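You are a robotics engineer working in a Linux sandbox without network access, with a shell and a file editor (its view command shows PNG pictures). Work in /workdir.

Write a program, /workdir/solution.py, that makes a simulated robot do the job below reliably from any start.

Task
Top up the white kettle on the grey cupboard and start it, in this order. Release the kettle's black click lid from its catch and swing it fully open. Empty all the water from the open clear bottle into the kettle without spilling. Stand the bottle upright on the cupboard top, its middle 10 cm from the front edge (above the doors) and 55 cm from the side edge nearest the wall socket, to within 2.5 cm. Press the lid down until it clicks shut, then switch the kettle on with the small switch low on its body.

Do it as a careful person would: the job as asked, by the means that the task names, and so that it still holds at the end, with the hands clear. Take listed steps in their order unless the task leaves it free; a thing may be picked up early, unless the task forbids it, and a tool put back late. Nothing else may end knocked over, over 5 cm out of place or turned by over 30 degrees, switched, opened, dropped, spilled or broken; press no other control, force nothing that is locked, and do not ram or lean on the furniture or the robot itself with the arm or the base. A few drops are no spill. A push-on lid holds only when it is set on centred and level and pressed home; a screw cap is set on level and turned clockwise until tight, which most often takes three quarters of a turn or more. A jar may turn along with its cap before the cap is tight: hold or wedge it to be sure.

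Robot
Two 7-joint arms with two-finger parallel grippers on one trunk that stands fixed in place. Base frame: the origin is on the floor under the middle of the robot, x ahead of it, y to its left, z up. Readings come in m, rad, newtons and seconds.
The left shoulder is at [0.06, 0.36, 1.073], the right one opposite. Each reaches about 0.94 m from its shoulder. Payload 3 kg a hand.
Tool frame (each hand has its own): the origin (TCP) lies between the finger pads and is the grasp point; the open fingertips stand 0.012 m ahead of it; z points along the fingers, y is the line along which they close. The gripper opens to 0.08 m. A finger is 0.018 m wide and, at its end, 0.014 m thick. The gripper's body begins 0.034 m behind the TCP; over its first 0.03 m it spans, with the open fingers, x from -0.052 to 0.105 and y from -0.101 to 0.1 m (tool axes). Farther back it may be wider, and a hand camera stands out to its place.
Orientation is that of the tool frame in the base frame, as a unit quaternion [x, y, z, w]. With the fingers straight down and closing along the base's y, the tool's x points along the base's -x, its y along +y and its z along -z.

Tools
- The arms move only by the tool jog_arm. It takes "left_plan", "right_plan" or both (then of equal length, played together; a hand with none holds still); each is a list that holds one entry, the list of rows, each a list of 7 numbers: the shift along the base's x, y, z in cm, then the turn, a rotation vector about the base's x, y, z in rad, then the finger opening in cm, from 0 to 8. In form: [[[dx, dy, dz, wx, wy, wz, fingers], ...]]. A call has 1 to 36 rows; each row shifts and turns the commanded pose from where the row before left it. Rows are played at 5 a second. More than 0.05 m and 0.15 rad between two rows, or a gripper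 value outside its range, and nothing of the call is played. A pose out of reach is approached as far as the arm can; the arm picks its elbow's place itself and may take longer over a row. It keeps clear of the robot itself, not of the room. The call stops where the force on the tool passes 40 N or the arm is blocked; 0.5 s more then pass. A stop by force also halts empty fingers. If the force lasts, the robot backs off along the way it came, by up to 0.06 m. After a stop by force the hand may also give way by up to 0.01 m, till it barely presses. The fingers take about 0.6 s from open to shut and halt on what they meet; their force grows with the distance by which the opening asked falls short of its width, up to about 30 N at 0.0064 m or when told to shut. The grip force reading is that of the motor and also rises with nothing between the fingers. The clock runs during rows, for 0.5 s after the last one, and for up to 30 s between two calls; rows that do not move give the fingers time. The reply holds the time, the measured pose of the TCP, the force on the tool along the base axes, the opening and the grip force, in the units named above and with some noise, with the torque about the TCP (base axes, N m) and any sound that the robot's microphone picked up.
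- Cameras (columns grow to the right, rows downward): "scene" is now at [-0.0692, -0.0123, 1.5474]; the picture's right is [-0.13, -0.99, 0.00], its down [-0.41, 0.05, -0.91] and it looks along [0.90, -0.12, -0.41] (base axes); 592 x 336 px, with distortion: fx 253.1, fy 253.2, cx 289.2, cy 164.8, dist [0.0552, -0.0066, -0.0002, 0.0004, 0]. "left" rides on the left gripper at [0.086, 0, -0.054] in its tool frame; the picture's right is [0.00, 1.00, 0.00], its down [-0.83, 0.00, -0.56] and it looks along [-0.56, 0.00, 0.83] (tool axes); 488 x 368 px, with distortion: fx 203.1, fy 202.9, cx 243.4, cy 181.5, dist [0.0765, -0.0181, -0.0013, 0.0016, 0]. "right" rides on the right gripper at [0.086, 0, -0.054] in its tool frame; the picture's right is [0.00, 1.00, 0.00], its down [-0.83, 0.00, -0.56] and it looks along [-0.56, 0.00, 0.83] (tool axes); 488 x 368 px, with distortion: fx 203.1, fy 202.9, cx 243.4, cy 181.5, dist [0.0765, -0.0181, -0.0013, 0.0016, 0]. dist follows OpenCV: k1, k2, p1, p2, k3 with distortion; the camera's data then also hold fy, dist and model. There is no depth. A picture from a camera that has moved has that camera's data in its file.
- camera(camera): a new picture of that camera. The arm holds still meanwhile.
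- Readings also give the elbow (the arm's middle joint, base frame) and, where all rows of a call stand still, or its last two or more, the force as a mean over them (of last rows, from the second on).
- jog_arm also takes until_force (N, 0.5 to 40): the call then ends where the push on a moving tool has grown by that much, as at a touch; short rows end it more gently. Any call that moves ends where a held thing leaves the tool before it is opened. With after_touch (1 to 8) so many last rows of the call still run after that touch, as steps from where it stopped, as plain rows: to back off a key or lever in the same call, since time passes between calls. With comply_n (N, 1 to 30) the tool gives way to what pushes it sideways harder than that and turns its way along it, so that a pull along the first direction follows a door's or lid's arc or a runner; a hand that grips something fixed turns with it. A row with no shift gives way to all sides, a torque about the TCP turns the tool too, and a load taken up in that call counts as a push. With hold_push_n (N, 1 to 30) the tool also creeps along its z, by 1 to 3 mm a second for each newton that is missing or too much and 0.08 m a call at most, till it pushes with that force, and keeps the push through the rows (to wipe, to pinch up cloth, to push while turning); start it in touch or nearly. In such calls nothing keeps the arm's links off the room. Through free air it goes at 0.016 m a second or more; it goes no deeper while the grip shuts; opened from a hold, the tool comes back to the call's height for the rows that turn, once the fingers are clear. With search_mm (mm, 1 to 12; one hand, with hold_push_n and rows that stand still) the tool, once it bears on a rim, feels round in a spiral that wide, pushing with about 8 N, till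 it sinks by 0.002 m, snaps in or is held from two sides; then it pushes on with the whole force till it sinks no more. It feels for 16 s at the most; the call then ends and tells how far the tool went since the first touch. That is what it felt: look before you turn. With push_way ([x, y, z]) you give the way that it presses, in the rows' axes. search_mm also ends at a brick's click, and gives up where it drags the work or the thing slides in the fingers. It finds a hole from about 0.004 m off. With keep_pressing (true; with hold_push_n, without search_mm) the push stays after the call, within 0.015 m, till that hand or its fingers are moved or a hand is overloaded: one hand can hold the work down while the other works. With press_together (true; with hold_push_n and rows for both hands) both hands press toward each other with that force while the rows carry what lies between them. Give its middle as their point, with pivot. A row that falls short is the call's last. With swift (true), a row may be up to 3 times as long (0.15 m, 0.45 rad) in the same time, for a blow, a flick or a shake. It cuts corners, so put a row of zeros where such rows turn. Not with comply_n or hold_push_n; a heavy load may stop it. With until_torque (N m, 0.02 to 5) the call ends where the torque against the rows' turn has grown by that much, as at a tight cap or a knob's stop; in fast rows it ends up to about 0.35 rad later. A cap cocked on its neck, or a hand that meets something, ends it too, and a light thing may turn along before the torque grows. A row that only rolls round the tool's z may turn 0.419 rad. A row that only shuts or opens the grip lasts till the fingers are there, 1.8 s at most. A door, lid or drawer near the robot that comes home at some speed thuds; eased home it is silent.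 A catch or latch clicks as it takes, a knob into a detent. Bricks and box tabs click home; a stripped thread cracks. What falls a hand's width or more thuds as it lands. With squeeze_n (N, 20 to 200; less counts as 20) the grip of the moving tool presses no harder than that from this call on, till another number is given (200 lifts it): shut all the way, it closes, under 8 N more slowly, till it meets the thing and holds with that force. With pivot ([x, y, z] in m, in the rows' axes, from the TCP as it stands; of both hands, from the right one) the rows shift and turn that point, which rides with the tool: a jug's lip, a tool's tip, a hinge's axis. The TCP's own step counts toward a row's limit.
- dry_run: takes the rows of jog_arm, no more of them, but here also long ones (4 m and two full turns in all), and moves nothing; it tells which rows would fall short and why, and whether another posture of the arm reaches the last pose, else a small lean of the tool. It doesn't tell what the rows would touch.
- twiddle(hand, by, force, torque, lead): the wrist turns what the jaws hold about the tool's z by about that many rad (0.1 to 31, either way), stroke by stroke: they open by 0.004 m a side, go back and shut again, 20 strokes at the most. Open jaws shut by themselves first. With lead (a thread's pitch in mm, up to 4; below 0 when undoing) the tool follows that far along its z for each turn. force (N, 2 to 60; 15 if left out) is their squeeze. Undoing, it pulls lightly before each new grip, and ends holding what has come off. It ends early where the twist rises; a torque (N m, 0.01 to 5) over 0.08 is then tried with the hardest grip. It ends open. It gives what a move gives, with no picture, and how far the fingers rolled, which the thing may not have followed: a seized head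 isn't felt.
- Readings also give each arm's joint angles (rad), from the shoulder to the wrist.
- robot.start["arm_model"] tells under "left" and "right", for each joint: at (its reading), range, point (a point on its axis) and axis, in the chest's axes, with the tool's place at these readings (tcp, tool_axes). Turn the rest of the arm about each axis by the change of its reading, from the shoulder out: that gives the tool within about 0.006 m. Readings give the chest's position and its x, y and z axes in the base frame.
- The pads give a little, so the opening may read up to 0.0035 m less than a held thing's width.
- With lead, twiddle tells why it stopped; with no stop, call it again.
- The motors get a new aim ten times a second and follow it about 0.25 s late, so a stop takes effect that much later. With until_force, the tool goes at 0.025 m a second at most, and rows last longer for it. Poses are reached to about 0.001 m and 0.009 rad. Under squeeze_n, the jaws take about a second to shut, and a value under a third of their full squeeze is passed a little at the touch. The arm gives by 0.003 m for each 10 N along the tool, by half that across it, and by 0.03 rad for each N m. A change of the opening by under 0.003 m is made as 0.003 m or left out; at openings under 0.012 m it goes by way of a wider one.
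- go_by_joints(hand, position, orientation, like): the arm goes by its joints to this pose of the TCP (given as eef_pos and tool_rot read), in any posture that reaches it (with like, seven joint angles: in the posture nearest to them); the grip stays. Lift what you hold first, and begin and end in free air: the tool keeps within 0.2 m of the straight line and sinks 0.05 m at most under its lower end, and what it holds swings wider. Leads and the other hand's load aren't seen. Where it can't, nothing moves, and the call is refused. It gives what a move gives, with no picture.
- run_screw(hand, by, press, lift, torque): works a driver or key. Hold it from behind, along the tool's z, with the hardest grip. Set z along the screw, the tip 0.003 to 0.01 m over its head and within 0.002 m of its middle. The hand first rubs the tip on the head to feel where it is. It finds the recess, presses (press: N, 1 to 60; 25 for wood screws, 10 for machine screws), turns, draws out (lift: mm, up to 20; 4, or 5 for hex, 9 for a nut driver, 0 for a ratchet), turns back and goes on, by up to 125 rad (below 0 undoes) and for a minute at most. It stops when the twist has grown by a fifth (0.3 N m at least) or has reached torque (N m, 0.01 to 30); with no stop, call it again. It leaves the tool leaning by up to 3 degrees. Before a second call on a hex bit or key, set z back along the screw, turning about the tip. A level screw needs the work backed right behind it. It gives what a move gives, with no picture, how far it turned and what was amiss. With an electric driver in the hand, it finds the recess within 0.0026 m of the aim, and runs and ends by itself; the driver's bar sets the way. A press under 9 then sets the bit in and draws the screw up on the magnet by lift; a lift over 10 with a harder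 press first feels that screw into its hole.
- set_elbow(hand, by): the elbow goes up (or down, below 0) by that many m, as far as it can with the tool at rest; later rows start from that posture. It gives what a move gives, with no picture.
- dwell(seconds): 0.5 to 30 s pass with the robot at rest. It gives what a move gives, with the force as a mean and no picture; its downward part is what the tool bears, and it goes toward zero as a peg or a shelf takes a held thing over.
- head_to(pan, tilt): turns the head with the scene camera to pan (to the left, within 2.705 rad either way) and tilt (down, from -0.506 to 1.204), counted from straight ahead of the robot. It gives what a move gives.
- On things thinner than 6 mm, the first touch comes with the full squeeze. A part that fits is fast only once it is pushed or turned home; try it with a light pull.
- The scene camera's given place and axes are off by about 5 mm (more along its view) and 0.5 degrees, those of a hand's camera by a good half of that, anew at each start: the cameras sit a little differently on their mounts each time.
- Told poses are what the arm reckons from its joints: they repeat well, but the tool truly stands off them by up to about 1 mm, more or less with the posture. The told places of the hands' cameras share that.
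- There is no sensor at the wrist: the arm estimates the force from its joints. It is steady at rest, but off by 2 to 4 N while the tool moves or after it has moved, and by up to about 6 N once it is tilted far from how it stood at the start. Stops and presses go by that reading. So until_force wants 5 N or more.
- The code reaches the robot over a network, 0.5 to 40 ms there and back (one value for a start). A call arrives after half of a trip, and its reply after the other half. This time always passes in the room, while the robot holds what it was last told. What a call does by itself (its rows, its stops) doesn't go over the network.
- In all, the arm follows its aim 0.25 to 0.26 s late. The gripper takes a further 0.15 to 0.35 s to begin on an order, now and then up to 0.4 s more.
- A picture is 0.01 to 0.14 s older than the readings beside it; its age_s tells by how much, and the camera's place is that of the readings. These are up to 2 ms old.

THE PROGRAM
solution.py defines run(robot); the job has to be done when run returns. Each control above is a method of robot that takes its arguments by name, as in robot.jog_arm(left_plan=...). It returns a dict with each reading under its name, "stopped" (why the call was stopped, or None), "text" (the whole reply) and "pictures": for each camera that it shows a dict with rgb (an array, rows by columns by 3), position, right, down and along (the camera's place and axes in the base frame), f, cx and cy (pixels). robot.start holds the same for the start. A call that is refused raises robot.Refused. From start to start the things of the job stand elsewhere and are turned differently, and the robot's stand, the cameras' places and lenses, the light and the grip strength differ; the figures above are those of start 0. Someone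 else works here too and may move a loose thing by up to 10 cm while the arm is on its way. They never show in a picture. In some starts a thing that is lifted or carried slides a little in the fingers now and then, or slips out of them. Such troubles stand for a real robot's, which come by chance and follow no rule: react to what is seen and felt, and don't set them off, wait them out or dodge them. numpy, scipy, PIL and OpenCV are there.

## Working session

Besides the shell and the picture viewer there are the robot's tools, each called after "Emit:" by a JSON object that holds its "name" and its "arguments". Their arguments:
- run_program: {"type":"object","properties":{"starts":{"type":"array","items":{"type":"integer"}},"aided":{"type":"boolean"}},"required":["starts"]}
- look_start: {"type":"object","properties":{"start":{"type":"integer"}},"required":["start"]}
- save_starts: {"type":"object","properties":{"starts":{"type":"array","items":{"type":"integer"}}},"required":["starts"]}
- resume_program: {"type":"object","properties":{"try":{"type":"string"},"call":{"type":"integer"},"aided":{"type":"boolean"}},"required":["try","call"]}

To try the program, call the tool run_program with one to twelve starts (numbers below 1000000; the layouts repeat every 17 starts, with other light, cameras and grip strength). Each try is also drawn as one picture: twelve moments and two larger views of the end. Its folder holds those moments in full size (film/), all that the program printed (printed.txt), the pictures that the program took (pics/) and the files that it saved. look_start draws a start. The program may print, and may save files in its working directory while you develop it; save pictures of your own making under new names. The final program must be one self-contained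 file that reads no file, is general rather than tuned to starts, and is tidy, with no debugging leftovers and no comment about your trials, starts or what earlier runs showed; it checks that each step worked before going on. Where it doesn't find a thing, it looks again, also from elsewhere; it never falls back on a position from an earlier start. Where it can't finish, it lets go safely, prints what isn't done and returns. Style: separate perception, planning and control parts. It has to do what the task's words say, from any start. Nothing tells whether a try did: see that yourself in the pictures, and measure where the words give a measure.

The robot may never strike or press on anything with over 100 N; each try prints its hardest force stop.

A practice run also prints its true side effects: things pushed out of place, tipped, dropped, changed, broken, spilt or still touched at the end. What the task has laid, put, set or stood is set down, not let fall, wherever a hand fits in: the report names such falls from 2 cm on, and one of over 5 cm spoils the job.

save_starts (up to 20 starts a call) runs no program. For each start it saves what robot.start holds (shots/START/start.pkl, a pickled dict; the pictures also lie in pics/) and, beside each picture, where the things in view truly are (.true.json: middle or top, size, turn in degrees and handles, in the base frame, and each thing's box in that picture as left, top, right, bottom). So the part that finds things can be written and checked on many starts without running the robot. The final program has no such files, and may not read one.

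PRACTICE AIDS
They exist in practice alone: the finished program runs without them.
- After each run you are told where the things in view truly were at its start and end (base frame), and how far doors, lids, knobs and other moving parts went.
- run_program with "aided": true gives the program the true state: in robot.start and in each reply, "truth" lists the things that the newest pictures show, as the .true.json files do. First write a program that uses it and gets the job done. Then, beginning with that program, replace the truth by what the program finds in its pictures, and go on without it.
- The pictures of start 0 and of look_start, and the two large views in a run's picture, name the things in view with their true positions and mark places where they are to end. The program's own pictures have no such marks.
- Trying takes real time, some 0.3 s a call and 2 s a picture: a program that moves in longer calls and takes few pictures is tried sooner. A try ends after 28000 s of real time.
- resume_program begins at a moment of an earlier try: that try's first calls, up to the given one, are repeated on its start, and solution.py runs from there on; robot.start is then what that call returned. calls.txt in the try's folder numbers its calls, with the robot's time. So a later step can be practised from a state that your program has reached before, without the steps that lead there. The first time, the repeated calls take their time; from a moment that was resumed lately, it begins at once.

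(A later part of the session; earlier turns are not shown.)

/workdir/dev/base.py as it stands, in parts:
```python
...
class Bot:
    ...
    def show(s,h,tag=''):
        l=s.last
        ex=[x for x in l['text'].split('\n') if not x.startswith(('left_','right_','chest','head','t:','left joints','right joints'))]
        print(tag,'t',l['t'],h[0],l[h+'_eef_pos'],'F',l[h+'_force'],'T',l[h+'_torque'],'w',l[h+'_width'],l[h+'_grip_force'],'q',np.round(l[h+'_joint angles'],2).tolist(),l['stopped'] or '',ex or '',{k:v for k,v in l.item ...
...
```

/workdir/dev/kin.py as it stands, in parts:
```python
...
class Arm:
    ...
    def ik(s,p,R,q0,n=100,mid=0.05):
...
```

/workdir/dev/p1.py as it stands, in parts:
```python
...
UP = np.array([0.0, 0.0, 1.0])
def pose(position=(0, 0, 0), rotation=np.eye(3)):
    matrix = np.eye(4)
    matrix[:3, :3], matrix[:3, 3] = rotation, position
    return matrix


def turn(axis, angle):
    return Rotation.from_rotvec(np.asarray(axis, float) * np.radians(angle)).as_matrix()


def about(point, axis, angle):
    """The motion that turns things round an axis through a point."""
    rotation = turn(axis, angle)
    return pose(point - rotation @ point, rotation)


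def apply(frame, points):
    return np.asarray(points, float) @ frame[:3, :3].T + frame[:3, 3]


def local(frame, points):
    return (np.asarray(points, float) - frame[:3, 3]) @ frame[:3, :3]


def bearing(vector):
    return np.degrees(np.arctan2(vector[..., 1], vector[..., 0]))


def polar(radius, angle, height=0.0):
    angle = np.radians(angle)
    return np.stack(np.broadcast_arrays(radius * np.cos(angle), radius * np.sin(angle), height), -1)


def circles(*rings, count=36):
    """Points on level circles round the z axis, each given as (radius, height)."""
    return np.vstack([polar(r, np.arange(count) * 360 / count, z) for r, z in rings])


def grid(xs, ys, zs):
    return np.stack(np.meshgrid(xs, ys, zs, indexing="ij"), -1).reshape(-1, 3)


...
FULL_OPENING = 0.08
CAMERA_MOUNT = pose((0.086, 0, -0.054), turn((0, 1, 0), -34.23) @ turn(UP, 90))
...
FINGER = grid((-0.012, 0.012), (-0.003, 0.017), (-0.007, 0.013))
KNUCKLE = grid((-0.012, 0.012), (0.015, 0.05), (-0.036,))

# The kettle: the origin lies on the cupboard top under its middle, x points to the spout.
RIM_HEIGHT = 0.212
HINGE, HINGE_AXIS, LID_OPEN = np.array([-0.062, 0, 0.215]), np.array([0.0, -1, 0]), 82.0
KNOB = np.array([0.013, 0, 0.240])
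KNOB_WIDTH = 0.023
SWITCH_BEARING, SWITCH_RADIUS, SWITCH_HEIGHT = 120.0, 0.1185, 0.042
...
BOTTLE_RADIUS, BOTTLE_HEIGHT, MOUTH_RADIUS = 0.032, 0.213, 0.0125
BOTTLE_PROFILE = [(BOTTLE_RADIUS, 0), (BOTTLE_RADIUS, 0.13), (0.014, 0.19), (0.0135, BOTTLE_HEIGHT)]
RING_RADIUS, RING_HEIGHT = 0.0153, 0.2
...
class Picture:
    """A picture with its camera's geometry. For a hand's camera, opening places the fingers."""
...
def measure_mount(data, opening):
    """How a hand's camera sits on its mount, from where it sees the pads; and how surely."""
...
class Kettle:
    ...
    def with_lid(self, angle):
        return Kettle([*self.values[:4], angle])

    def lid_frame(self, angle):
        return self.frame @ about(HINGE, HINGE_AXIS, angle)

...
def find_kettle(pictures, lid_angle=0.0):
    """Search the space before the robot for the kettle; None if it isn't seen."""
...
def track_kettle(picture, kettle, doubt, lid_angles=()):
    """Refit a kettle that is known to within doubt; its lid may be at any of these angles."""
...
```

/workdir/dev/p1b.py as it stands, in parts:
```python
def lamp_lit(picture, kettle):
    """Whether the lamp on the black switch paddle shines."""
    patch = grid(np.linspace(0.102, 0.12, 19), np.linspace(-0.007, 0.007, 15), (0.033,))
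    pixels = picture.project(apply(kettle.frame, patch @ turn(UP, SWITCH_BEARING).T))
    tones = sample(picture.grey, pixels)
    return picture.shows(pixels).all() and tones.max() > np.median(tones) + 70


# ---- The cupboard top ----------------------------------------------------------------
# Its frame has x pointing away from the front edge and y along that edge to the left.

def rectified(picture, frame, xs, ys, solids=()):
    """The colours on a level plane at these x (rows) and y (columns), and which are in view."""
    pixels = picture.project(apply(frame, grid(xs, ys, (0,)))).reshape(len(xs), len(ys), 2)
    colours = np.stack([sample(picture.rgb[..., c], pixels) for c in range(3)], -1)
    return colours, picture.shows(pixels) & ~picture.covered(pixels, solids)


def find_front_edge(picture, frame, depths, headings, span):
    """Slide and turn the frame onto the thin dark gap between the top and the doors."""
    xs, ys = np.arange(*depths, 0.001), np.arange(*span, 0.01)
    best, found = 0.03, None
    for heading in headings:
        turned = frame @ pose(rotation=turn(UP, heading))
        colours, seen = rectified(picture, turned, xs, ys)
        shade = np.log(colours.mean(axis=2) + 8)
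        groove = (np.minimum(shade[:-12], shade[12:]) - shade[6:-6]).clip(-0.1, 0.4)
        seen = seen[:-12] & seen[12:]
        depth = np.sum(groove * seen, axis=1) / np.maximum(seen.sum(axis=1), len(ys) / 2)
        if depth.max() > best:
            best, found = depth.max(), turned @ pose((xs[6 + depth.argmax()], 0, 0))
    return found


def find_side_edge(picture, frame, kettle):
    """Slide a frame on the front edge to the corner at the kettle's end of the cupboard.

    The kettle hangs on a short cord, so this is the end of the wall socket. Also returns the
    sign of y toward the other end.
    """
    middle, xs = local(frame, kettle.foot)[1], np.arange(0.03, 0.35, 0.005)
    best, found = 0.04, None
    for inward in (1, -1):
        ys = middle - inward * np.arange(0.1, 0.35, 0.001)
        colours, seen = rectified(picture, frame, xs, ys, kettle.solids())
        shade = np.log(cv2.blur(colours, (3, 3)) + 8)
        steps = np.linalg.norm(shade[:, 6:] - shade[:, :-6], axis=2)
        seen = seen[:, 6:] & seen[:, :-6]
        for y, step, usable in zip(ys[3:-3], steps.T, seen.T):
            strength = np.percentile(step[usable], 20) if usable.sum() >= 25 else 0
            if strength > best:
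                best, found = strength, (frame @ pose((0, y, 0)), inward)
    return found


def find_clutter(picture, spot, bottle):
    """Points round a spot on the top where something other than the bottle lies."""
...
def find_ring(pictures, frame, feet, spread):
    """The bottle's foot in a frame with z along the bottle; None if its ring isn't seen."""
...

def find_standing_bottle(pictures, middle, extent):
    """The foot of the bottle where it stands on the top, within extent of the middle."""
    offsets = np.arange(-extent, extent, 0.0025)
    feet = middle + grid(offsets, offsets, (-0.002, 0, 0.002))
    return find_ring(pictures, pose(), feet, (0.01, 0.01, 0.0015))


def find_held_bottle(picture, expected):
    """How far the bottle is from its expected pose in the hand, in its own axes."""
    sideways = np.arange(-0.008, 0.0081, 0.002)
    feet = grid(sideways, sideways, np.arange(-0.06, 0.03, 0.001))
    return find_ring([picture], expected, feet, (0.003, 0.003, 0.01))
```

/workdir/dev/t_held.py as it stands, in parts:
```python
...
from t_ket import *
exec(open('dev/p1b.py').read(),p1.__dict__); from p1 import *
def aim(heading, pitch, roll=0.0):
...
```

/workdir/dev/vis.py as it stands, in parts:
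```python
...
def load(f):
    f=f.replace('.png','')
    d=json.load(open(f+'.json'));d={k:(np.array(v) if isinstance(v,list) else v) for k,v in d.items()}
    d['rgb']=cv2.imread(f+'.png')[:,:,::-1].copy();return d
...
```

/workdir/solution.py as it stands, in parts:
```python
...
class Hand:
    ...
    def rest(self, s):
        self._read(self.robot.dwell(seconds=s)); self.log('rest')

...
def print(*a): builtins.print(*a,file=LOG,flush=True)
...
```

```bash
cd /workdir && python - <<'E'
s=open('dev/p1b.py').read()
i=s.index('def find_standing_bottle')
s=s[:i]+'''def find_standing_bottle(pictures, middle, extent):
    """The foot of the bottle where it stands upright, within extent of a point on the top."""
    offsets = np.arange(-extent, extent, 0.0025)
    feet = middle + grid(offsets, offsets, (-0.002, 0, 0.002))
    foot = find_ring(pictures, pose(), feet, (0.01, 0.01, 0.0015))
    return None if foot is None else np.array([*foot[:2], middle[2]])


def find_slide(picture, expected):
    """How far a held bottle has slid along its axis from its expected pose, if it is seen."""
    sideways = np.arange(-0.008, 0.0081, 0.002)
    feet = grid(sideways, sideways, np.arange(-0.06, 0.03, 0.001))
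    foot = find_ring([picture], expected, feet, (0.003, 0.003, 0.01))
    if foot is None:
        return None
    eye = local(expected, picture.position) - RING_HEIGHT * UP
    sight = foot - eye
    return eye[2] - sight[2] * (eye[:2] @ sight[:2]) / (sight[:2] @ sight[:2])
'''
open('dev/p1b.py','w').write(s)
E
cat > dev/p2.py <<'E'


# ======================================================================================
# Planning
# ======================================================================================

GOAL_FROM_FRONT, GOAL_FROM_SIDE = 0.10, 0.55
LEFT_SHOULDER = np.array([0.06, 0.36, 1.073])
LEVEL_POSTURE = [0.44, -0.35, 0.15, 2.45, -1.96, 0.93, -0.9]  # leaves the left wrist room to pour
CARRY_HEIGHT = 0.12  # of the bottle's foot above the top
POUR_HEADING = 8.0
POUR_STAGES = (25, 55, 65, 75, 85, 95, 105, 115, 125)  # tilts at which the pour is checked


def aim(heading, pitch, roll=0.0):
    """A tool orientation with the fingers pitched down. At roll 0 the camera is on top."""
    level = np.array([[0.0, 0, 1], [0, -1, 0], [1, 0, 0]])
    return turn(UP, heading) @ turn((0, 1, 0), pitch) @ level @ turn(UP, roll)


BOTTLE_IN_HAND = pose((-0.08, 0, 0.003), aim(0, 0).T)


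def shifted(tool, shift):
    return pose(shift) @ tool


def backed(tool, distance, rise=0.0):
    """The tool drawn back along its fingers and raised."""
    return pose(rise * UP) @ tool @ pose((0, 0, -distance))


def gap(start, end):
    """The shift and the rotation vector (rad) from one pose to another."""
    return end[:3, 3] - start[:3, 3], Rotation.from_matrix(end[:3, :3] @ start[:3, :3].T).as_rotvec()


def steps_along(way, longest, widest):
    """Cut a way through poses into shifts and turns (rad) no greater than these."""
    steps = []
    for start, end in zip(way, way[1:]):
        shift, rotation = gap(start, end)
        count = 1 + int(max(np.linalg.norm(shift) / longest, np.linalg.norm(rotation) / widest))
        steps += [(shift / count, rotation / count)] * count
    return steps


# ---- Where to look from --------------------------------------------------------------

def viewpoint(camera_position, rotation):
    return pose(camera_position - rotation @ CAMERA_MOUNT[:3, 3], rotation)


def search_view(aside):
    """The right hand high up, looking over the space before the robot."""
    return pose((0.45, aside - 0.25, 1.4), aim(0, 90, 180))


def kettle_view(kettle):
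    return viewpoint(kettle.rim + (-0.22, -0.03, 0.15), aim(8, 70, 180))


def pour_view(kettle):
    """The right hand out of the left one's way, seeing the kettle and the top beside it."""
    return viewpoint(kettle.rim + (-0.25, -0.13, 0.15), aim(42, 58, 180))


def top_view(kettle):
    """The left hand looking down on the top beside the kettle and on its front edge."""
    return viewpoint(kettle.foot + (-0.3, 0.3, 0.48), aim(8, 18))


# ---- The lid and the switch ----------------------------------------------------------

def knob_grip(kettle):
    return kettle.lid_frame(kettle.lid_angle) @ pose(KNOB, aim(-110, 52, 180))


def lid_swing(kettle, tool, by):
    """The way of a tool that holds the knob while the lid opens by this angle."""
    hinge, axis = apply(kettle.frame, HINGE), kettle.frame[:3, :3] @ HINGE_AXIS
    return [about(hinge, axis, angle) @ tool for angle in np.linspace(0, by, 2 + int(abs(by) / 4))[1:]]


def over_switch(kettle, rise, away=0.0):
    """Shut fingers above the switch paddle, and that far farther out from the body."""
    tip = polar(SWITCH_RADIUS + away, SWITCH_BEARING, SWITCH_HEIGHT + 0.015 + rise)
    return kettle.frame @ pose(tip, aim(SWITCH_BEARING - 180, 60, 180))


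# ---- The bottle ----------------------------------------------------------------------

def bottle_grip(foot, held=BOTTLE_IN_HAND):
    """The level tool round an upright bottle, at a heading that suits the left arm."""
    return pose(foot, turn(UP, bearing(foot - LEFT_SHOULDER) + 29)) @ np.linalg.inv(held)


def free_spot(goal, clutter):
    """The place within a few millimetres of the goal that is clearest of other things."""
    spots = goal + np.vstack([np.zeros(3), circles((0.004, 0), (0.008, 0), count=16)])
    distances = np.linalg.norm(spots[:, None] - clutter, axis=2)
    overlap = (BOTTLE_RADIUS + 0.004 - distances).clip(0).sum(axis=1)
    return spots[np.argmin(overlap + 2 * np.linalg.norm(spots - goal, axis=1))]


def load_points(held):
    """Points all over the hand and the bottle in it, in the tool frame."""
    heights = np.linspace(0, BOTTLE_HEIGHT, 28)
    radii = np.interp(heights, *np.transpose(BOTTLE_PROFILE)[::-1])
    return np.vstack([apply(held, circles(*zip(radii, heights), count=16)), HAND])


def pour_pose(kettle, held, tilt):
    """The tool with the bottle's lip over the kettle's opening, as low as clears the rim."""
    rotation = aim(POUR_HEADING, 0, tilt)
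    lip = apply(held, (0, 0, BOTTLE_HEIGHT)) + (0, MOUTH_RADIUS, 0)
    short_of_middle = polar(np.interp(tilt, (80, 115), (0.028, 0.018)), POUR_HEADING + 90)
    tool = pose(kettle.rim + short_of_middle - rotation @ lip, rotation)
    points = local(kettle.frame, apply(tool, load_points(held)))
    rim_radius = np.interp(np.abs(bearing(points)), (0, 40), (0.081, 0.066))
    beside = (np.hypot(points[:, 0], points[:, 1]) - rim_radius - 0.012).clip(0)
    return shifted(tool, UP * max(0.022, np.max(RIM_HEIGHT + 0.015 - points[:, 2] - 8 * beside)))


def pour_way(kettle, held, start, end, step):
    """The way from one tilt to another, in steps of about this angle."""
    tilts = np.linspace(start, end, 2 + int(abs(end - start) / step))[1:]
    return [pour_pose(kettle, held, tilt) for tilt in tilts]


def way_to_kettle(kettle, held):
    """From upright beside the kettle to the first tilt above it."""
    first = pour_pose(kettle, held, POUR_STAGES[0])
    upright = pose(first[:3, 3] + (-0.04, 0.1, -0.03), aim(POUR_HEADING, 0))
    return [upright, shifted(first, (-0.01, 0.06, 0)), first]
E
cat > dev/p3.py <<'E'


# ======================================================================================
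# Control
# ======================================================================================

ATTEMPTS = 4
ROWS_PER_CALL = 36
OTHER_VIEWS = ((0, 0, 0), (-0.04, -0.04, 0.04), (-0.02, 0.06, 0.06), (0.02, -0.08, 0.08))


class Failure(Exception):
    """Something that the job needs could not be seen or done."""


class Hand:
    """One arm with its gripper and its camera."""

    def __init__(self, robot, side):
        self.robot, self.side = robot, side
        self.opening, self.mount_error, self.mount_met = FULL_OPENING, np.eye(4), 0.3
        self.read(robot.start)

    def read(self, reply):
        self.pose = pose(reply[f"{self.side}_eef_pos"],
                         Rotation.from_quat(reply[f"{self.side}_tool_rot"]).as_matrix())
        self.force, self.width = np.array(reply[f"{self.side}_force"]), reply[f"{self.side}_width"]
        self.stopped = reply["stopped"]
        self.clicked = any(line.startswith("heard") and "click" in line for line in reply["text"].splitlines())

    def look(self):
        data = self.robot.camera(camera=self.side)["pictures"][self.side]
        if self.opening == FULL_OPENING and self.mount_met < 0.85:
            mount_error, met = measure_mount(data, self.width)
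            if met > self.mount_met:
                self.mount_error, self.mount_met = mount_error, met
        return Picture(data, self.width, self.mount_error)

    def jog(self, steps, **options):
        rows = [[*map(float, np.r_[100 * shift, rotation, 100 * self.opening])] for shift, rotation in steps]
        for first in range(0, len(rows), ROWS_PER_CALL):
            self.read(self.robot.jog_arm(**{f"{self.side}_plan": [rows[first:first + ROWS_PER_CALL]]}, **options))
            if self.stopped:
                break

    def move(self, *way, step=0.04, swing=0.12, within=0.015):
        """Go through these poses in free air and come to rest at the last."""
        self.jog(steps_along([self.pose, *way, way[-1], way[-1]], step, swing))
        self.check_arrival(way[-1], within)

    def change_posture(self, tool, joints):
        self.read(self.robot.go_by_joints(hand=self.side, position=tool[:3, 3].tolist(), like=joints,
                                          orientation=Rotation.from_matrix(tool[:3, :3]).as_quat().tolist()))
        self.check_arrival(tool, 0.015)

    def check_arrival(self, tool, within):
        shift, rotation = gap(self.pose, tool)
        if self.stopped or np.linalg.norm(shift) > within or np.linalg.norm(rotation) > 8 * within:
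            raise Failure(self.stopped or f"the {self.side} hand fell short of its aim")

    def guide(self, way, force):
        """Follow the way with something in the fingers, yielding sideways beyond this force."""
        self.jog(steps_along([self.pose, *way], 0.01, 0.12), comply_n=force)

    def push(self, way, force):
        """Go slowly along the way till it is resisted with this force; whether it was."""
        self.jog(steps_along([self.pose, *way], 0.0025, 0.02), until_force=force)
        return bool(self.stopped)

    def push_down(self, depth, force):
        return self.push([shifted(self.pose, -depth * UP)], force)

    def set_fingers(self, opening, **options):
        self.opening = opening
        self.jog([(np.zeros(3), np.zeros(3))], **options)

    def holds(self, width):
        return self.opening == 0 and -0.012 < self.width - width < 0.005

    def weight(self, seconds):
        """The downward force on the tool, as a mean over a rest."""
        self.read(self.robot.dwell(seconds=seconds))
        return -self.force[2]


class Job:
    """The steps of the task, and what is known of the things in it."""

    def __init__(self, robot):
        self.robot = robot
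        self.left, self.right = Hand(robot, "left"), Hand(robot, "right")
        self.kettle = None
        self.goal = None    # where the bottle's foot is to end
        self.clutter = []   # points near the goal where other things lie
        self.bottle = None  # where its foot stands, or last stood
        self.held = None    # its pose in the left tool frame while it is gripped

    # ---- Looking ---------------------------------------------------------------------

    def search_kettle(self):
        """Find the kettle with all cameras, and measure it from close above."""
        lid_angle = self.kettle.lid_angle if self.kettle else 0.0
        for pan, aside in ((0.0, 0.0), (-0.35, -0.12), (0.35, 0.08)):
            self.right.move(search_view(aside))
            self.robot.head_to(pan=pan, tilt=0.65)
            scene = Picture(self.robot.camera(camera="scene")["pictures"]["scene"])
            rough = find_kettle([scene, self.left.look(), self.right.look()], lid_angle)
            if rough:
                self.right.move(kettle_view(rough))
                kettle = track_kettle(self.right.look(), rough, 0.01, (0, LID_OPEN))
                if kettle:
                    self.kettle = kettle
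                    return
        raise Failure("the kettle was not found")

    def watch_kettle(self, *lid_angles):
        """Measure the kettle anew from where the right hand is, and return that picture.

        If the kettle isn't seen where it was, the hand leaves to search it and None is returned.
        """
        picture = self.right.look()
        kettle = track_kettle(picture, self.kettle, 0.003, lid_angles)
        if kettle:
            self.kettle = kettle
            return picture
        self.right.opening = FULL_OPENING
        self.right.move(backed(self.right.pose, 0.05, max(0, self.kettle.rim[2] + 0.15 - self.right.pose[2, 3])))
        self.search_kettle()
        return None

    def survey(self):
        """Find the kettle, and the bottle's goal from the cupboard's edges."""
        self.search_kettle()
        self.left.change_posture(top_view(self.kettle), LEVEL_POSTURE)
        for shift in OTHER_VIEWS:
            self.left.move(shifted(top_view(self.kettle), shift))
            self.right.move(shifted(kettle_view(self.kettle), shift))
            front = find_front_edge(self.left.look(), self.kettle)
            corner = None if front is None else find_side_edge(self.right.look(), front, self.kettle)
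            if corner:
                frame, inward = corner
                self.goal = apply(frame, (GOAL_FROM_FRONT, inward * GOAL_FROM_SIDE, 0))
                return
        raise Failure("the cupboard's edges were not found")

    def search_bottle(self):
        """Find the standing bottle from above, with the cameras of both hands."""
        for shift in OTHER_VIEWS:
            self.left.move(shifted(top_view(self.kettle), np.multiply(shift, (1, 2, 1))))
            pictures = [self.left.look(), self.right.look()]
            foot = find_standing_bottle(pictures, self.goal + (0.1, 0, 0), 0.35)
            if foot is not None:
                self.bottle = foot
                self.clutter = find_clutter(pictures[0], self.goal, foot)
                return
        raise Failure("no standing bottle was found")

    def watch_bottle(self):
        """Measure how the bottle sits in the left hand; returns how far it has slid."""
        if not self.left.holds(2 * BOTTLE_RADIUS):
            self.held = None
            raise Failure("the bottle has left the fingers")
        home = self.right.pose
        for shift in OTHER_VIEWS:
            if any(shift):
                self.right.move(shifted(home, shift))
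            slide = find_slide(self.right.look(), self.left.pose @ BOTTLE_IN_HAND)
            if slide is not None:
                if any(shift):
                    self.right.move(home)
                self.held = BOTTLE_IN_HAND @ pose(slide * UP)
                return slide
        raise Failure("the bottle was not seen in the hand")

    # ---- The lid ---------------------------------------------------------------------

    def take_knob(self):
        for _ in range(ATTEMPTS):
            grip = knob_grip(self.kettle)
            self.right.opening = FULL_OPENING
            self.right.move(shifted(backed(grip, 0.06), (-0.05, 0, 0.02)), backed(grip, 0.06))
            if not self.watch_kettle(0, LID_OPEN) or np.linalg.norm(gap(grip, knob_grip(self.kettle))[0]) > 0.012:
                continue
            self.right.opening = 0.05
            self.right.move(knob_grip(self.kettle), step=0.02)
            self.right.set_fingers(0, squeeze_n=25)
            if self.right.holds(KNOB_WIDTH):
                return
            self.leave_knob()
        raise Failure("the lid's knob could not be gripped")

    def leave_knob(self):
        self.right.set_fingers(0.05)
        self.right.move(backed(self.right.pose, 0.06), step=0.02)

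    def open_lid(self):
        for _ in range(ATTEMPTS):
            self.take_knob()
            self.right.guide(lid_swing(self.kettle, self.right.pose, LID_OPEN - 2 - self.kettle.lid_angle), 4)
            self.right.push(lid_swing(self.kettle, self.right.pose, 6), 5)
            self.leave_knob()
            self.kettle = self.kettle.with_lid(LID_OPEN)
            self.watch_kettle(0)
            if self.kettle.lid_angle > LID_OPEN - 4:
                self.right.opening = FULL_OPENING
                self.right.move(shifted(self.right.pose, (-0.05, 0, 0.02)), pour_view(self.kettle))
                return
        raise Failure("the lid did not stay open")

    def close_lid(self):
        for force in (9, 12, 16, 20):
            self.take_knob()
            if self.kettle.lid_angle > 10:
                self.right.guide(lid_swing(self.kettle, self.right.pose, 8 - self.kettle.lid_angle), 4)
            self.right.push_down(0.025, force)
            clicked = self.right.clicked
            self.leave_knob()
            self.kettle = self.kettle.with_lid(0)
            self.watch_kettle(LID_OPEN)
            if self.kettle.lid_angle < (4 if clicked or force > 9 else -np.inf):
                return
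        raise Failure("the lid did not click shut")

    # ---- The bottle ------------------------------------------------------------------

    def reach_bottle(self):
        """Bring the open fingers round the bottle; False if it no longer stands there."""
        for distance, rise in ((0.16, 0.1), (0.1, 0.055), (0.05, 0.04)):
            self.left.move(backed(bottle_grip(self.bottle), distance, rise))
            foot = find_standing_bottle([self.left.look()], self.bottle, 0.05)
            if foot is None or np.linalg.norm(foot - self.bottle) > 0.02:
                return False
            self.bottle = foot
        grip = bottle_grip(self.bottle)
        self.left.move(backed(grip, 0.05, 0.04), grip, step=0.02)
        return True

    def pick_up_bottle(self):
        for _ in range(ATTEMPTS + 2):
            self.search_bottle()
            if self.reach_bottle():
                self.left.set_fingers(0)
                if self.left.holds(2 * BOTTLE_RADIUS):
                    self.held = BOTTLE_IN_HAND
                    self.left.move(shifted(self.left.pose, 0.03 * UP), step=0.01)
                    if self.watch_bottle() > -0.015:
                        return
                    self.lower_bottle()
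                self.release_bottle()
            self.withdraw_left()
        raise Failure("the bottle could not be picked up")

    def foot_height(self):
        return (self.left.pose @ self.held)[2, 3] - self.goal[2]

    def carry_bottle(self, *way):
        rise = max(0, CARRY_HEIGHT - self.foot_height())
        self.left.move(shifted(self.left.pose, rise * UP), *way, step=0.025)

    def lower_bottle(self):
        """Lower the bottle till it is felt and seen to stand on the top."""
        for force in (6, 6, 8, 10):
            touched = self.left.push_down(self.foot_height() + 0.012, force)
            self.watch_bottle()
            if touched and self.foot_height() < 0.006:
                return
        raise Failure("the bottle did not come down on the top")

    def release_bottle(self):
        """Open the fingers little by little, so that the light bottle stays put."""
        for opening in self.left.width + np.array([0.0035, 0.0065, 0.01]):
            self.left.set_fingers(min(opening, FULL_OPENING))
        self.left.set_fingers(FULL_OPENING)
        self.held = None

    def withdraw_left(self):
        self.left.move(backed(self.left.pose, 0.06), backed(self.left.pose, 0.11, 0.03), step=0.02)

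    def stand_bottle(self, spot):
        self.carry_bottle(bottle_grip(spot + CARRY_HEIGHT * UP, self.held))
        self.watch_bottle()
        self.left.move(bottle_grip(spot + 0.05 * UP, self.held), step=0.02)
        self.lower_bottle()
        self.release_bottle()
        self.withdraw_left()

    def tilt(self):
        return np.degrees(np.arccos(np.clip(self.left.pose[2, 0], -1, 1)))

    def pour(self):
        """Tip the bottle slowly till it is empty; False if the kettle is not where it was."""
        self.left.move(*way_to_kettle(self.kettle, self.held), step=0.02, swing=0.05)
        for start, end in zip(POUR_STAGES, POUR_STAGES[1:]):
            self.watch_bottle()
            kettle = track_kettle(self.right.look(), self.kettle, 0.003)
            if not kettle:
                return False
            self.kettle = kettle
            way = pour_way(kettle, self.held, start, end, 1.25 if end < 60 else 0.625)
            self.left.move(*way, step=0.005, within=0.008)
        weight = self.left.weight(2)
        for _ in range(2 * ATTEMPTS):
            before, weight = weight, self.left.weight(2)
            if before - weight < 0.15:
                return True
        raise Failure("the water did not stop running")

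    def right_bottle(self):
        """Tip the bottle back, away from the kettle."""
        if self.tilt() > 10:
            way = pour_way(self.kettle, self.held, self.tilt(), POUR_STAGES[0], 5)
            self.left.move(*way, *way_to_kettle(self.kettle, self.held)[::-1], step=0.03, swing=0.1)

    def empty_bottle(self):
        self.pick_up_bottle()
        for _ in range(ATTEMPTS):
            self.carry_bottle(way_to_kettle(self.kettle, self.held)[0])
            self.right.move(pour_view(self.kettle))
            if not self.watch_kettle(0):
                continue
            if self.kettle.lid_angle < LID_OPEN - 10:
                raise Failure("the lid has fallen shut")
            emptied = self.pour()
            self.right_bottle()
            if emptied:
                return
        raise Failure("the kettle was not seen under the bottle")

    def place_bottle(self):
        for _ in range(ATTEMPTS):
            if self.held is None:
                self.pick_up_bottle()
            self.stand_bottle(free_spot(self.goal, self.clutter))
            self.search_bottle()
            if np.linalg.norm(self.bottle - self.goal) < 0.016:
                return
        raise Failure("the bottle does not stand at its place")

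    # ---- The switch ------------------------------------------------------------------

    def switch_on(self):
        self.right.opening = 0
        for force in (6, 8, 10, 12):
            self.right.move(over_switch(self.kettle, 0.21, 0.06), over_switch(self.kettle, 0.06, 0.04))
            if not self.watch_kettle():
                continue
            self.right.opening = 0
            self.right.move(over_switch(self.kettle, 0.012), step=0.02)
            self.right.push_down(0.032, force)
            clicked = self.right.clicked
            self.right.move(over_switch(self.kettle, 0.015), over_switch(self.kettle, 0.06, 0.04), step=0.02)
            lit = lamp_lit(self.right.look(), self.kettle)
            self.right.move(over_switch(self.kettle, 0.21, 0.12))
            if lit or clicked:
                return
        raise Failure("the switch did not stay on")

    # ---- Giving up -------------------------------------------------------------------

    def let_go(self):
        """Stand the bottle back where it was taken from, and draw both hands clear."""
        if self.held is not None:
            self.right_bottle()
            self.stand_bottle(self.bottle)
        for hand in (self.right, self.left):
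            hand.set_fingers(FULL_OPENING)
            hand.move(backed(hand.pose, 0.08), backed(hand.pose, 0.1, 0.1), step=0.02, within=0.1)


def run(robot):
    job = Job(robot)
    steps = [("find the kettle and the cupboard", job.survey),
             ("open the lid", job.open_lid),
             ("empty the bottle into the kettle", job.empty_bottle),
             ("stand the bottle at its place", job.place_bottle),
             ("shut the lid", job.close_lid),
             ("switch the kettle on", job.switch_on)]
    for done, (_, step) in enumerate(steps):
        try:
            step()
        except (Failure, robot.Refused) as reason:
            print(f"Stopped: {reason}. Not done: {'; '.join(name for name, _ in steps[done:])}.")
            try:
                job.let_go()
            except (Failure, robot.Refused) as reason:
                print(f"The hands stay where they are: {reason}.")
            return
    print("Done: the kettle is topped up, shut and switched on, and the bottle stands at its place.")
E
python - <<'E'
s=open('/workdir/dev/p1.py').read()
s=s.replace('''KNUCKLE = grid((-0.012, 0.012), (0.015, 0.05), (-0.036,))
''','''KNUCKLE = grid((-0.012, 0.012), (0.015, 0.05), (-0.036,))
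HAND = np.vstack([
    grid(np.linspace(-0.034, 0.032, 7), np.linspace(-0.104, 0.104, 21), np.linspace(-0.13, -0.034, 6)),
    grid((0.064, 0.085, 0.106), (-0.021, 0, 0.021), (-0.08, -0.057, -0.034)),
    grid((-0.009, 0.009), (-0.055, 0.055), (-0.034, -0.011, 0.012))])
''')
open('/workdir/dev/p1.py','w').write(s)
s=open('/workdir/dev/p1b.py').read()
a=s.index('def find_front_edge'); b=s.index('def find_side_edge')
s=s[:a]+'''def find_front_edge(picture, kettle):
    """A frame on the thin dark gap between the top and the doors, in front of the kettle."""
    xs, ys = np.arange(-0.35, -0.09, 0.001), np.arange(-0.15, 0.6, 0.01)
    best, found = 0.03, None
    for heading in np.arange(-30, 30.1, 0.5):
        frame = pose(kettle.foot, turn(UP, heading))
        colours, seen = rectified(picture, frame, xs, ys)
        shade = np.log(colours.mean(axis=2) + 8)
        groove = (np.minimum(shade[:-12], shade[12:]) - shade[6:-6]).clip(-0.1, 0.4)
        seen = seen[:-12] & seen[12:]
        depth = np.sum(groove * seen, axis=1) / np.maximum(seen.sum(axis=1), len(ys) / 2)
        if depth.max() > best:
            best, found = depth.max(), frame @ pose((xs[6 + depth.argmax()] + GAP_TO_TOP, 0, 0))
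    return found


'''+s[b:]
s=s.replace('''# Its frame has x pointing away from the front edge and y along that edge to the left.
''','''# Its frame has x pointing away from the front edge and y along that edge to the left.

GAP_TO_TOP = 0.004  # the gap over the doors shows this far before the top's edge

''')
open('/workdir/dev/p1b.py','w').write(s)
E
cat > dev/wrap.py <<'E'


# ---- dev logging
import sys, time
LOG = open('log.txt', 'w')
np.set_printoptions(precision=4, suppress=True, linewidth=200)
def log(*a): print(*a, file=LOG, flush=True)
def caller():
    f, names = sys._getframe(2), []
    while f and len(names) < 4:
        if f.f_code.co_name not in ('jog', 'w', 'read', 'run', '_run', '__init__'): names.append(f.f_code.co_name)
        if f.f_code.co_name in ('run',): break
        f = f.f_back
    return '<'.join(names[:3])
_read = Hand.read
def read(self, l):
    _read(self, l); h = self.side
    log(caller(), 't', l['t'], h[0], l[h+'_eef_pos'], 'F', l[h+'_force'], 'w', l[h+'_width'], l[h+'_grip_force'], 'q', np.round(l[h+'_joint angles'], 1).tolist(), (l['stopped'] or '')[:40], 'CLICK' if self.clicked else '')
Hand.read = read
_chk = Hand.check_arrival
def chk(self, tool, within):
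    d, w = gap(self.pose, tool)
    if np.linalg.norm(d) > 0.0025 or np.linalg.norm(w) > 0.015: log('      ARRIVAL %.1f mm %.3f' % (np.linalg.norm(d)*1e3, np.linalg.norm(w)))
    _chk(self, tool, within)
Hand.check_arrival = chk
MET = []
_fit = fit_outlines
def fit_outlines(*a):
    r = _fit(*a); MET.append(round(float(r[1]), 2)); return r
def spy(name, show):
    f = globals()[name]
    def w(*a, **k):
        MET.clear(); t = time.process_time(); r = f(*a, **k)
        log('   *', name, None if r is None else show(r), 'met', max(MET, default=''), '%.1fs' % (time.process_time() - t)); return r
    globals()[name] = w
for n in ('find_kettle', 'track_kettle'): spy(n, lambda k: k.values)
spy('measure_mount', lambda r: r[0][:3, 3]); spy('find_front_edge', lambda f: (f[:3, 3], bearing(f[:3, 0])))
spy('find_side_edge', lambda r: (r[0][:3, 3], r[1])); spy('find_clutter', len)
for n in ('find_standing_bottle', 'find_slide', 'lamp_lit', 'free_spot'): spy(n, lambda r: np.round(r, 4))
_survey = Job.survey
def survey(self): _survey(self); log('   * GOAL', self.goal)
Job.survey = survey
E
cat > dev/build.sh <<'E'
#!/bin/sh
cd /workdir && cat dev/p1.py dev/p1b.py dev/p2.py dev/p3.py $@ > solution.py && python -c "import ast;ast.parse(open('solution.py').read())" && wc -l solution.py
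E
chmod +x dev/build.sh; dev/build.sh dev/wrap.py
python - <<'E'
import sys; sys.path.insert(0,'/workdir/dev')
from kin import *
ns={}; exec(''.join(open('/workdir/dev/'+f).read() for f in ('p1.py','p1b.py','p2.py','p3.py')),ns)
L,R=Arm('left'),Arm('right')
for x,y in ((0.76,-0.152),(0.86,-0.152),(0.76,-0.052),(0.86,-0.052)):
    k=ns['Kettle']([x,y,0.86,90,82])
    for name,A,q0 in (('top_view',L,ns['LEVEL_POSTURE']),('pour_view',R,[-0.5,0.1,0.8,1.8,0.1,0.7,-0.2]),('kettle_view',R,R.at)):
        m=ns[name](k); q,e=A.ik(m[:3,3],m[:3,:3],q0); print(name,m[:3,3],q,'%.4f'%e)
for a in (0,-0.12,0.08):
    m=ns['search_view'](a); q,e=R.ik(m[:3,3],m[:3,:3],R.at); print(m[:3,3],q,e)
print(L.rng.T,R.rng.T)
for i in range(17):
    s=pickle.load(open('/workdir/shots/%d/start.pkl'%i,'rb')); print(s['left_eef_pos'],s['right_eef_pos'],s['right_tool_rot'],s['head pan, tilt'])
E
```

```text
1070 solution.py
top_view [0.485 0.151 1.242] [ 0.489 -0.637  0.076  2.561 -1.469  0.636 -1.396] 0.0000
pour_view [ 0.585 -0.214  1.222] [-0.512 -0.393  0.623  2.163  0.687  0.923 -0.926] 0.0000
kettle_view [ 0.638 -0.168  1.201] [ 0.098 -0.056  0.233  1.907 -0.065  0.948  0.221] 0.0000
top_view [0.585 0.151 1.242] [ 0.412 -0.343  0.019  2.31  -1.612  0.537 -1.321] 0.0000
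pour_view [ 0.685 -0.214  1.222] [-0.614 -0.018  0.781  1.862  0.405  0.847 -0.765] 0.0000
kettle_view [ 0.738 -0.168  1.201] [ 0.112  0.259  0.203  1.508 -0.123  1.037  0.204] 0.0000
top_view [0.485 0.251 1.242] [ 0.366 -0.793 -0.101  2.678 -1.579  0.435 -1.494] 0.0000
pour_view [ 0.585 -0.114  1.222] [-0.459 -0.321  0.774  2.094  0.592  0.822 -0.694] 0.0000
kettle_view [ 0.638 -0.068  1.201] [ 0.144  0.078  0.365  1.745 -0.178  1.002  0.435] 0.0000
top_view [0.585 0.251 1.242] [ 0.332 -0.441 -0.143  2.391 -1.767  0.351 -1.314] 0.0000
pour_view [ 0.685 -0.114  1.222] [-0.488  0.092  0.858  1.79   0.186  0.777 -0.483] 0.0000
kettle_view [ 0.738 -0.068  1.201] [ 0.199  0.402  0.299  1.309 -0.247  1.122  0.388] 0.0000
[ 0.45 -0.25  1.4 ] [ 0.071 -0.309  0.148  1.529  0.048  1.918  0.228] 9.079501033849712e-17
[ 0.45 -0.37  1.4 ] [ 0.022 -0.349 -0.033  1.571 -0.012  1.92  -0.013] 3.215212560737356e-16
[ 0.45 -0.17  1.4 ] [ 0.101 -0.228  0.278  1.442  0.066  1.919  0.395] 8.478348138073772e-17
[[-2.862 -1.728 -2.862  0.105 -2.862 -0.576 -3.648]
 [ 2.862  1.728  2.862  3.037  2.862  3.124  2.077]] [[-2.862 -1.728 -2.862  0.105 -2.862 -0.576 -3.648]
 [ 2.862  1.728  2.862  3.037  2.862  3.124  2.077]]
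[0.5539, 0.1831, 1.3412] [0.4022, -0.2706, 1.4262] [-0.001, 1.0, -0.002, 0.0] [-0.129, 0.422]
[0.4752, 0.0984, 1.3514] [0.4591, -0.2912, 1.3776] [-0.002, 1.0, -0.001, -0.001] [0.127, 0.639]
[0.4598, 0.1546, 1.3776] [0.4284, -0.2281, 1.3978] [0.0, 1.0, 0.0, 0.0] [-0.22, 0.492]
[0.4786, 0.2022, 1.3889] [0.447, -0.1884, 1.4106] [0.0, 1.0, 0.0, 0.0] [0.129, 0.529]
[0.4556, 0.1672, 1.361] [0.4128, -0.2542, 1.3749] [-0.001, 1.0, 0.0, 0.001] [-0.021, 0.511]
[0.4461, 0.1898, 1.409] [0.4822, -0.1805, 1.3658] [-0.001, 1.0, 0.0, -0.001] [0.141, 0.585]
[0.4425, 0.1993, 1.422] [0.4428, -0.1987, 1.3946] [0.0, 1.0, 0.0, 0.0] [-0.124, 0.724]
[0.5395, 0.1718, 1.3437] [0.4166, -0.2492, 1.358] [0.0, 1.0, 0.0, 0.0] [-0.278, 0.597]
[0.3238, 0.0892, 1.4346] [0.4423, -0.199, 1.3612] [0.0, 1.0, -0.002, 0.001] [0.058, 0.405]
[0.4639, 0.142, 1.3453] [0.5009, -0.2639, 1.3557] [-0.001, 1.0, 0.0, 0.0] [-0.316, 0.578]
[0.4475, 0.1874, 1.4063] [0.4154, -0.251, 1.3977] [0.0, 1.0, 0.0, 0.0] [0.026, 0.447]
[0.3738, 0.1696, 1.4448] [0.5, -0.1987, 1.3814] [0.0, 1.0, 0.0, 0.0] [0.213, 0.548]
[0.5066, 0.2428, 1.3461] [0.3675, -0.1827, 1.4483] [0.0, 1.0, 0.0, 0.0] [-0.065, 0.59]
[0.4596, 0.1556, 1.4022] [0.415, -0.2513, 1.4044] [0.0, 1.0, 0.0, 0.0] [0.141, 0.44]
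[0.3243, 0.0879, 1.4452] [0.4119, -0.2573, 1.3676] [0.0, 1.0, 0.0, -0.001] [-0.223, 0.384]
[0.3849, 0.1437, 1.4091] [0.4885, -0.2982, 1.4109] [-0.001, 1.0, 0.001, 0.0] [-0.124, 0.641]
[0.4291, 0.2258, 1.3918] [0.4272, -0.2307, 1.4167] [0.0, 1.0, 0.0, 0.0] [-0.204, 0.691]
```

Emit:
{"name": "run_program", "arguments": {"starts": [34,35]}}

```text
start 34: the program ran to its end; ended at 14 s after 12 calls; force stops 0; side effects: none; picture: runs/014_start34/film.png
truly, at the start (base frame, m): kettle lid middle [0.811, -0.155, 1.075], turned to -0.0 degrees (shut 0.0, open 82.0); water bottle middle [0.7, 0.184, 0.966], turned 176.0 degrees; kettle middle [0.81, -0.183, 0.974], turned -90.0 degrees; drinks cupboard top top [0.827, 0.15, 0.86], turned -90.0 degrees; kettle switch middle [0.713, -0.207, 0.898], turned to 0.0 degrees (shut 0.0, open 14.0)
truly, at the end (base frame, m): kettle lid middle [0.811, -0.155, 1.075], turned to -0.0 degrees (shut 0.0, open 82.0); water bottle middle [0.7, 0.184, 0.966], turned 176.0 degrees; kettle middle [0.81, -0.183, 0.974], turned -90.0 degrees; drinks cupboard top top [0.827, 0.15, 0.86], turned -90.0 degrees; kettle switch middle [0.713, -0.207, 0.898], turned to 0.0 degrees (shut 0.0, open 14.0)
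truly, parts that move: kettle lid turns from 0 (shut) to 82 (open) degrees: -0 at the start, -0 to -0 on the way, -0 at the end; kettle switch turns from 0 (shut) to 14 (open) degrees: 0 at the start, 0 to 0 on the way, 0 at the end
Stopped: it found no way there; nothing moved. Not done: find the kettle and the cupboard; open the lid; empty the bottle into the kettle; stand the bottle at its place; shut the lid; switch the kettle on.

start 35: the program crashed; ended at 161 s after 99 calls; force stops 0; side effects: none; picture: runs/014_start35/film.png
truly, at the start (base frame, m): kettle lid middle [0.861, -0.155, 1.075], turned to -0.0 degrees (shut 0.0, open 82.0); water bottle middle [0.73, 0.073, 0.966], turned -39.0 degrees; kettle middle [0.86, -0.183, 0.974], turned -90.0 degrees; drinks cupboard top top [0.877, 0.15, 0.86], turned -90.0 degrees; kettle switch middle [0.763, -0.207, 0.898], turned to 0.0 degrees (shut 0.0, open 14.0)
truly, at the end (base frame, m): kettle lid middle [0.861, -0.156, 1.075], turned to -0.0 degrees (shut 0.0, open 82.0); water bottle middle [0.767, 0.201, 0.966], turned -29.0 degrees; kettle middle [0.86, -0.184, 0.974], turned -89.0 degrees; drinks cupboard top top [0.877, 0.15, 0.86], turned -90.0 degrees; kettle switch middle [0.765, -0.208, 0.888], turned to 14.0 degrees (shut 0.0, open 14.0); kettle base middle [0.86, -0.152, 0.871], turned -90.0 degrees; kettle cord middle [1.007, -0.241, 0.9]; kettle plug middle [1.072, -0.29, 0.99], turned -90.0 degrees; teaspoon middle [0.699, 0.28, 0.867], turned 110.0 degrees; lid middle [0.779, 0.25, 0.866], turned 90.0 degrees; cup lid middle [0.859, 0.37, 0.979], turned -90.0 degrees; mug middle [0.96, 0.11, 0.907], turned -110.0 degrees
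truly, parts that move: kettle lid turns from 0 (shut) to 82 (open) degrees: -0 at the start, -0 to 81.8 on the way, -0 at the end; kettle switch turns from 0 (shut) to 14 (open) degrees: 0 at the start, 0 to 14 on the way, 14 at the end
Traceback (most recent call last):
numpy._core._exceptions._UFuncOutputCastingError: Cannot cast ufunc 'multiply' output from dtype('float64') to dtype('bool') with casting rule 'same_kind'

During handling of the above exception, another exception occurred:

Traceback (most recent call last):
  File "solution.py", line 1020, in run
    step()
    ~~~~^^
  File "solution.py", line 992, in switch_on
    lit = lamp_lit(self.right.look(), self.kettle)
  File "solution.py", line 1062, in w
    log('   *', name, None if r is None else show(r), 'met', max(MET, default=''), '%.1fs' % (time.process_time() - t)); return r
                                             ~~~~^^^
  File "solution.py", line 1067, in <lambda>
    for n in ('find_standing_bottle', 'find_slide', 'lamp_lit', 'free_spot'): spy(n, lambda r: np.round(r, 4))
                                                                                               ~~~~~~~~^^^^^^
numpy._core._exceptions._UFuncOutputCastingError: Cannot cast ufunc 'multiply' output from dtype('float64') to dtype('bool') with casting rule 'same_kind'
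```

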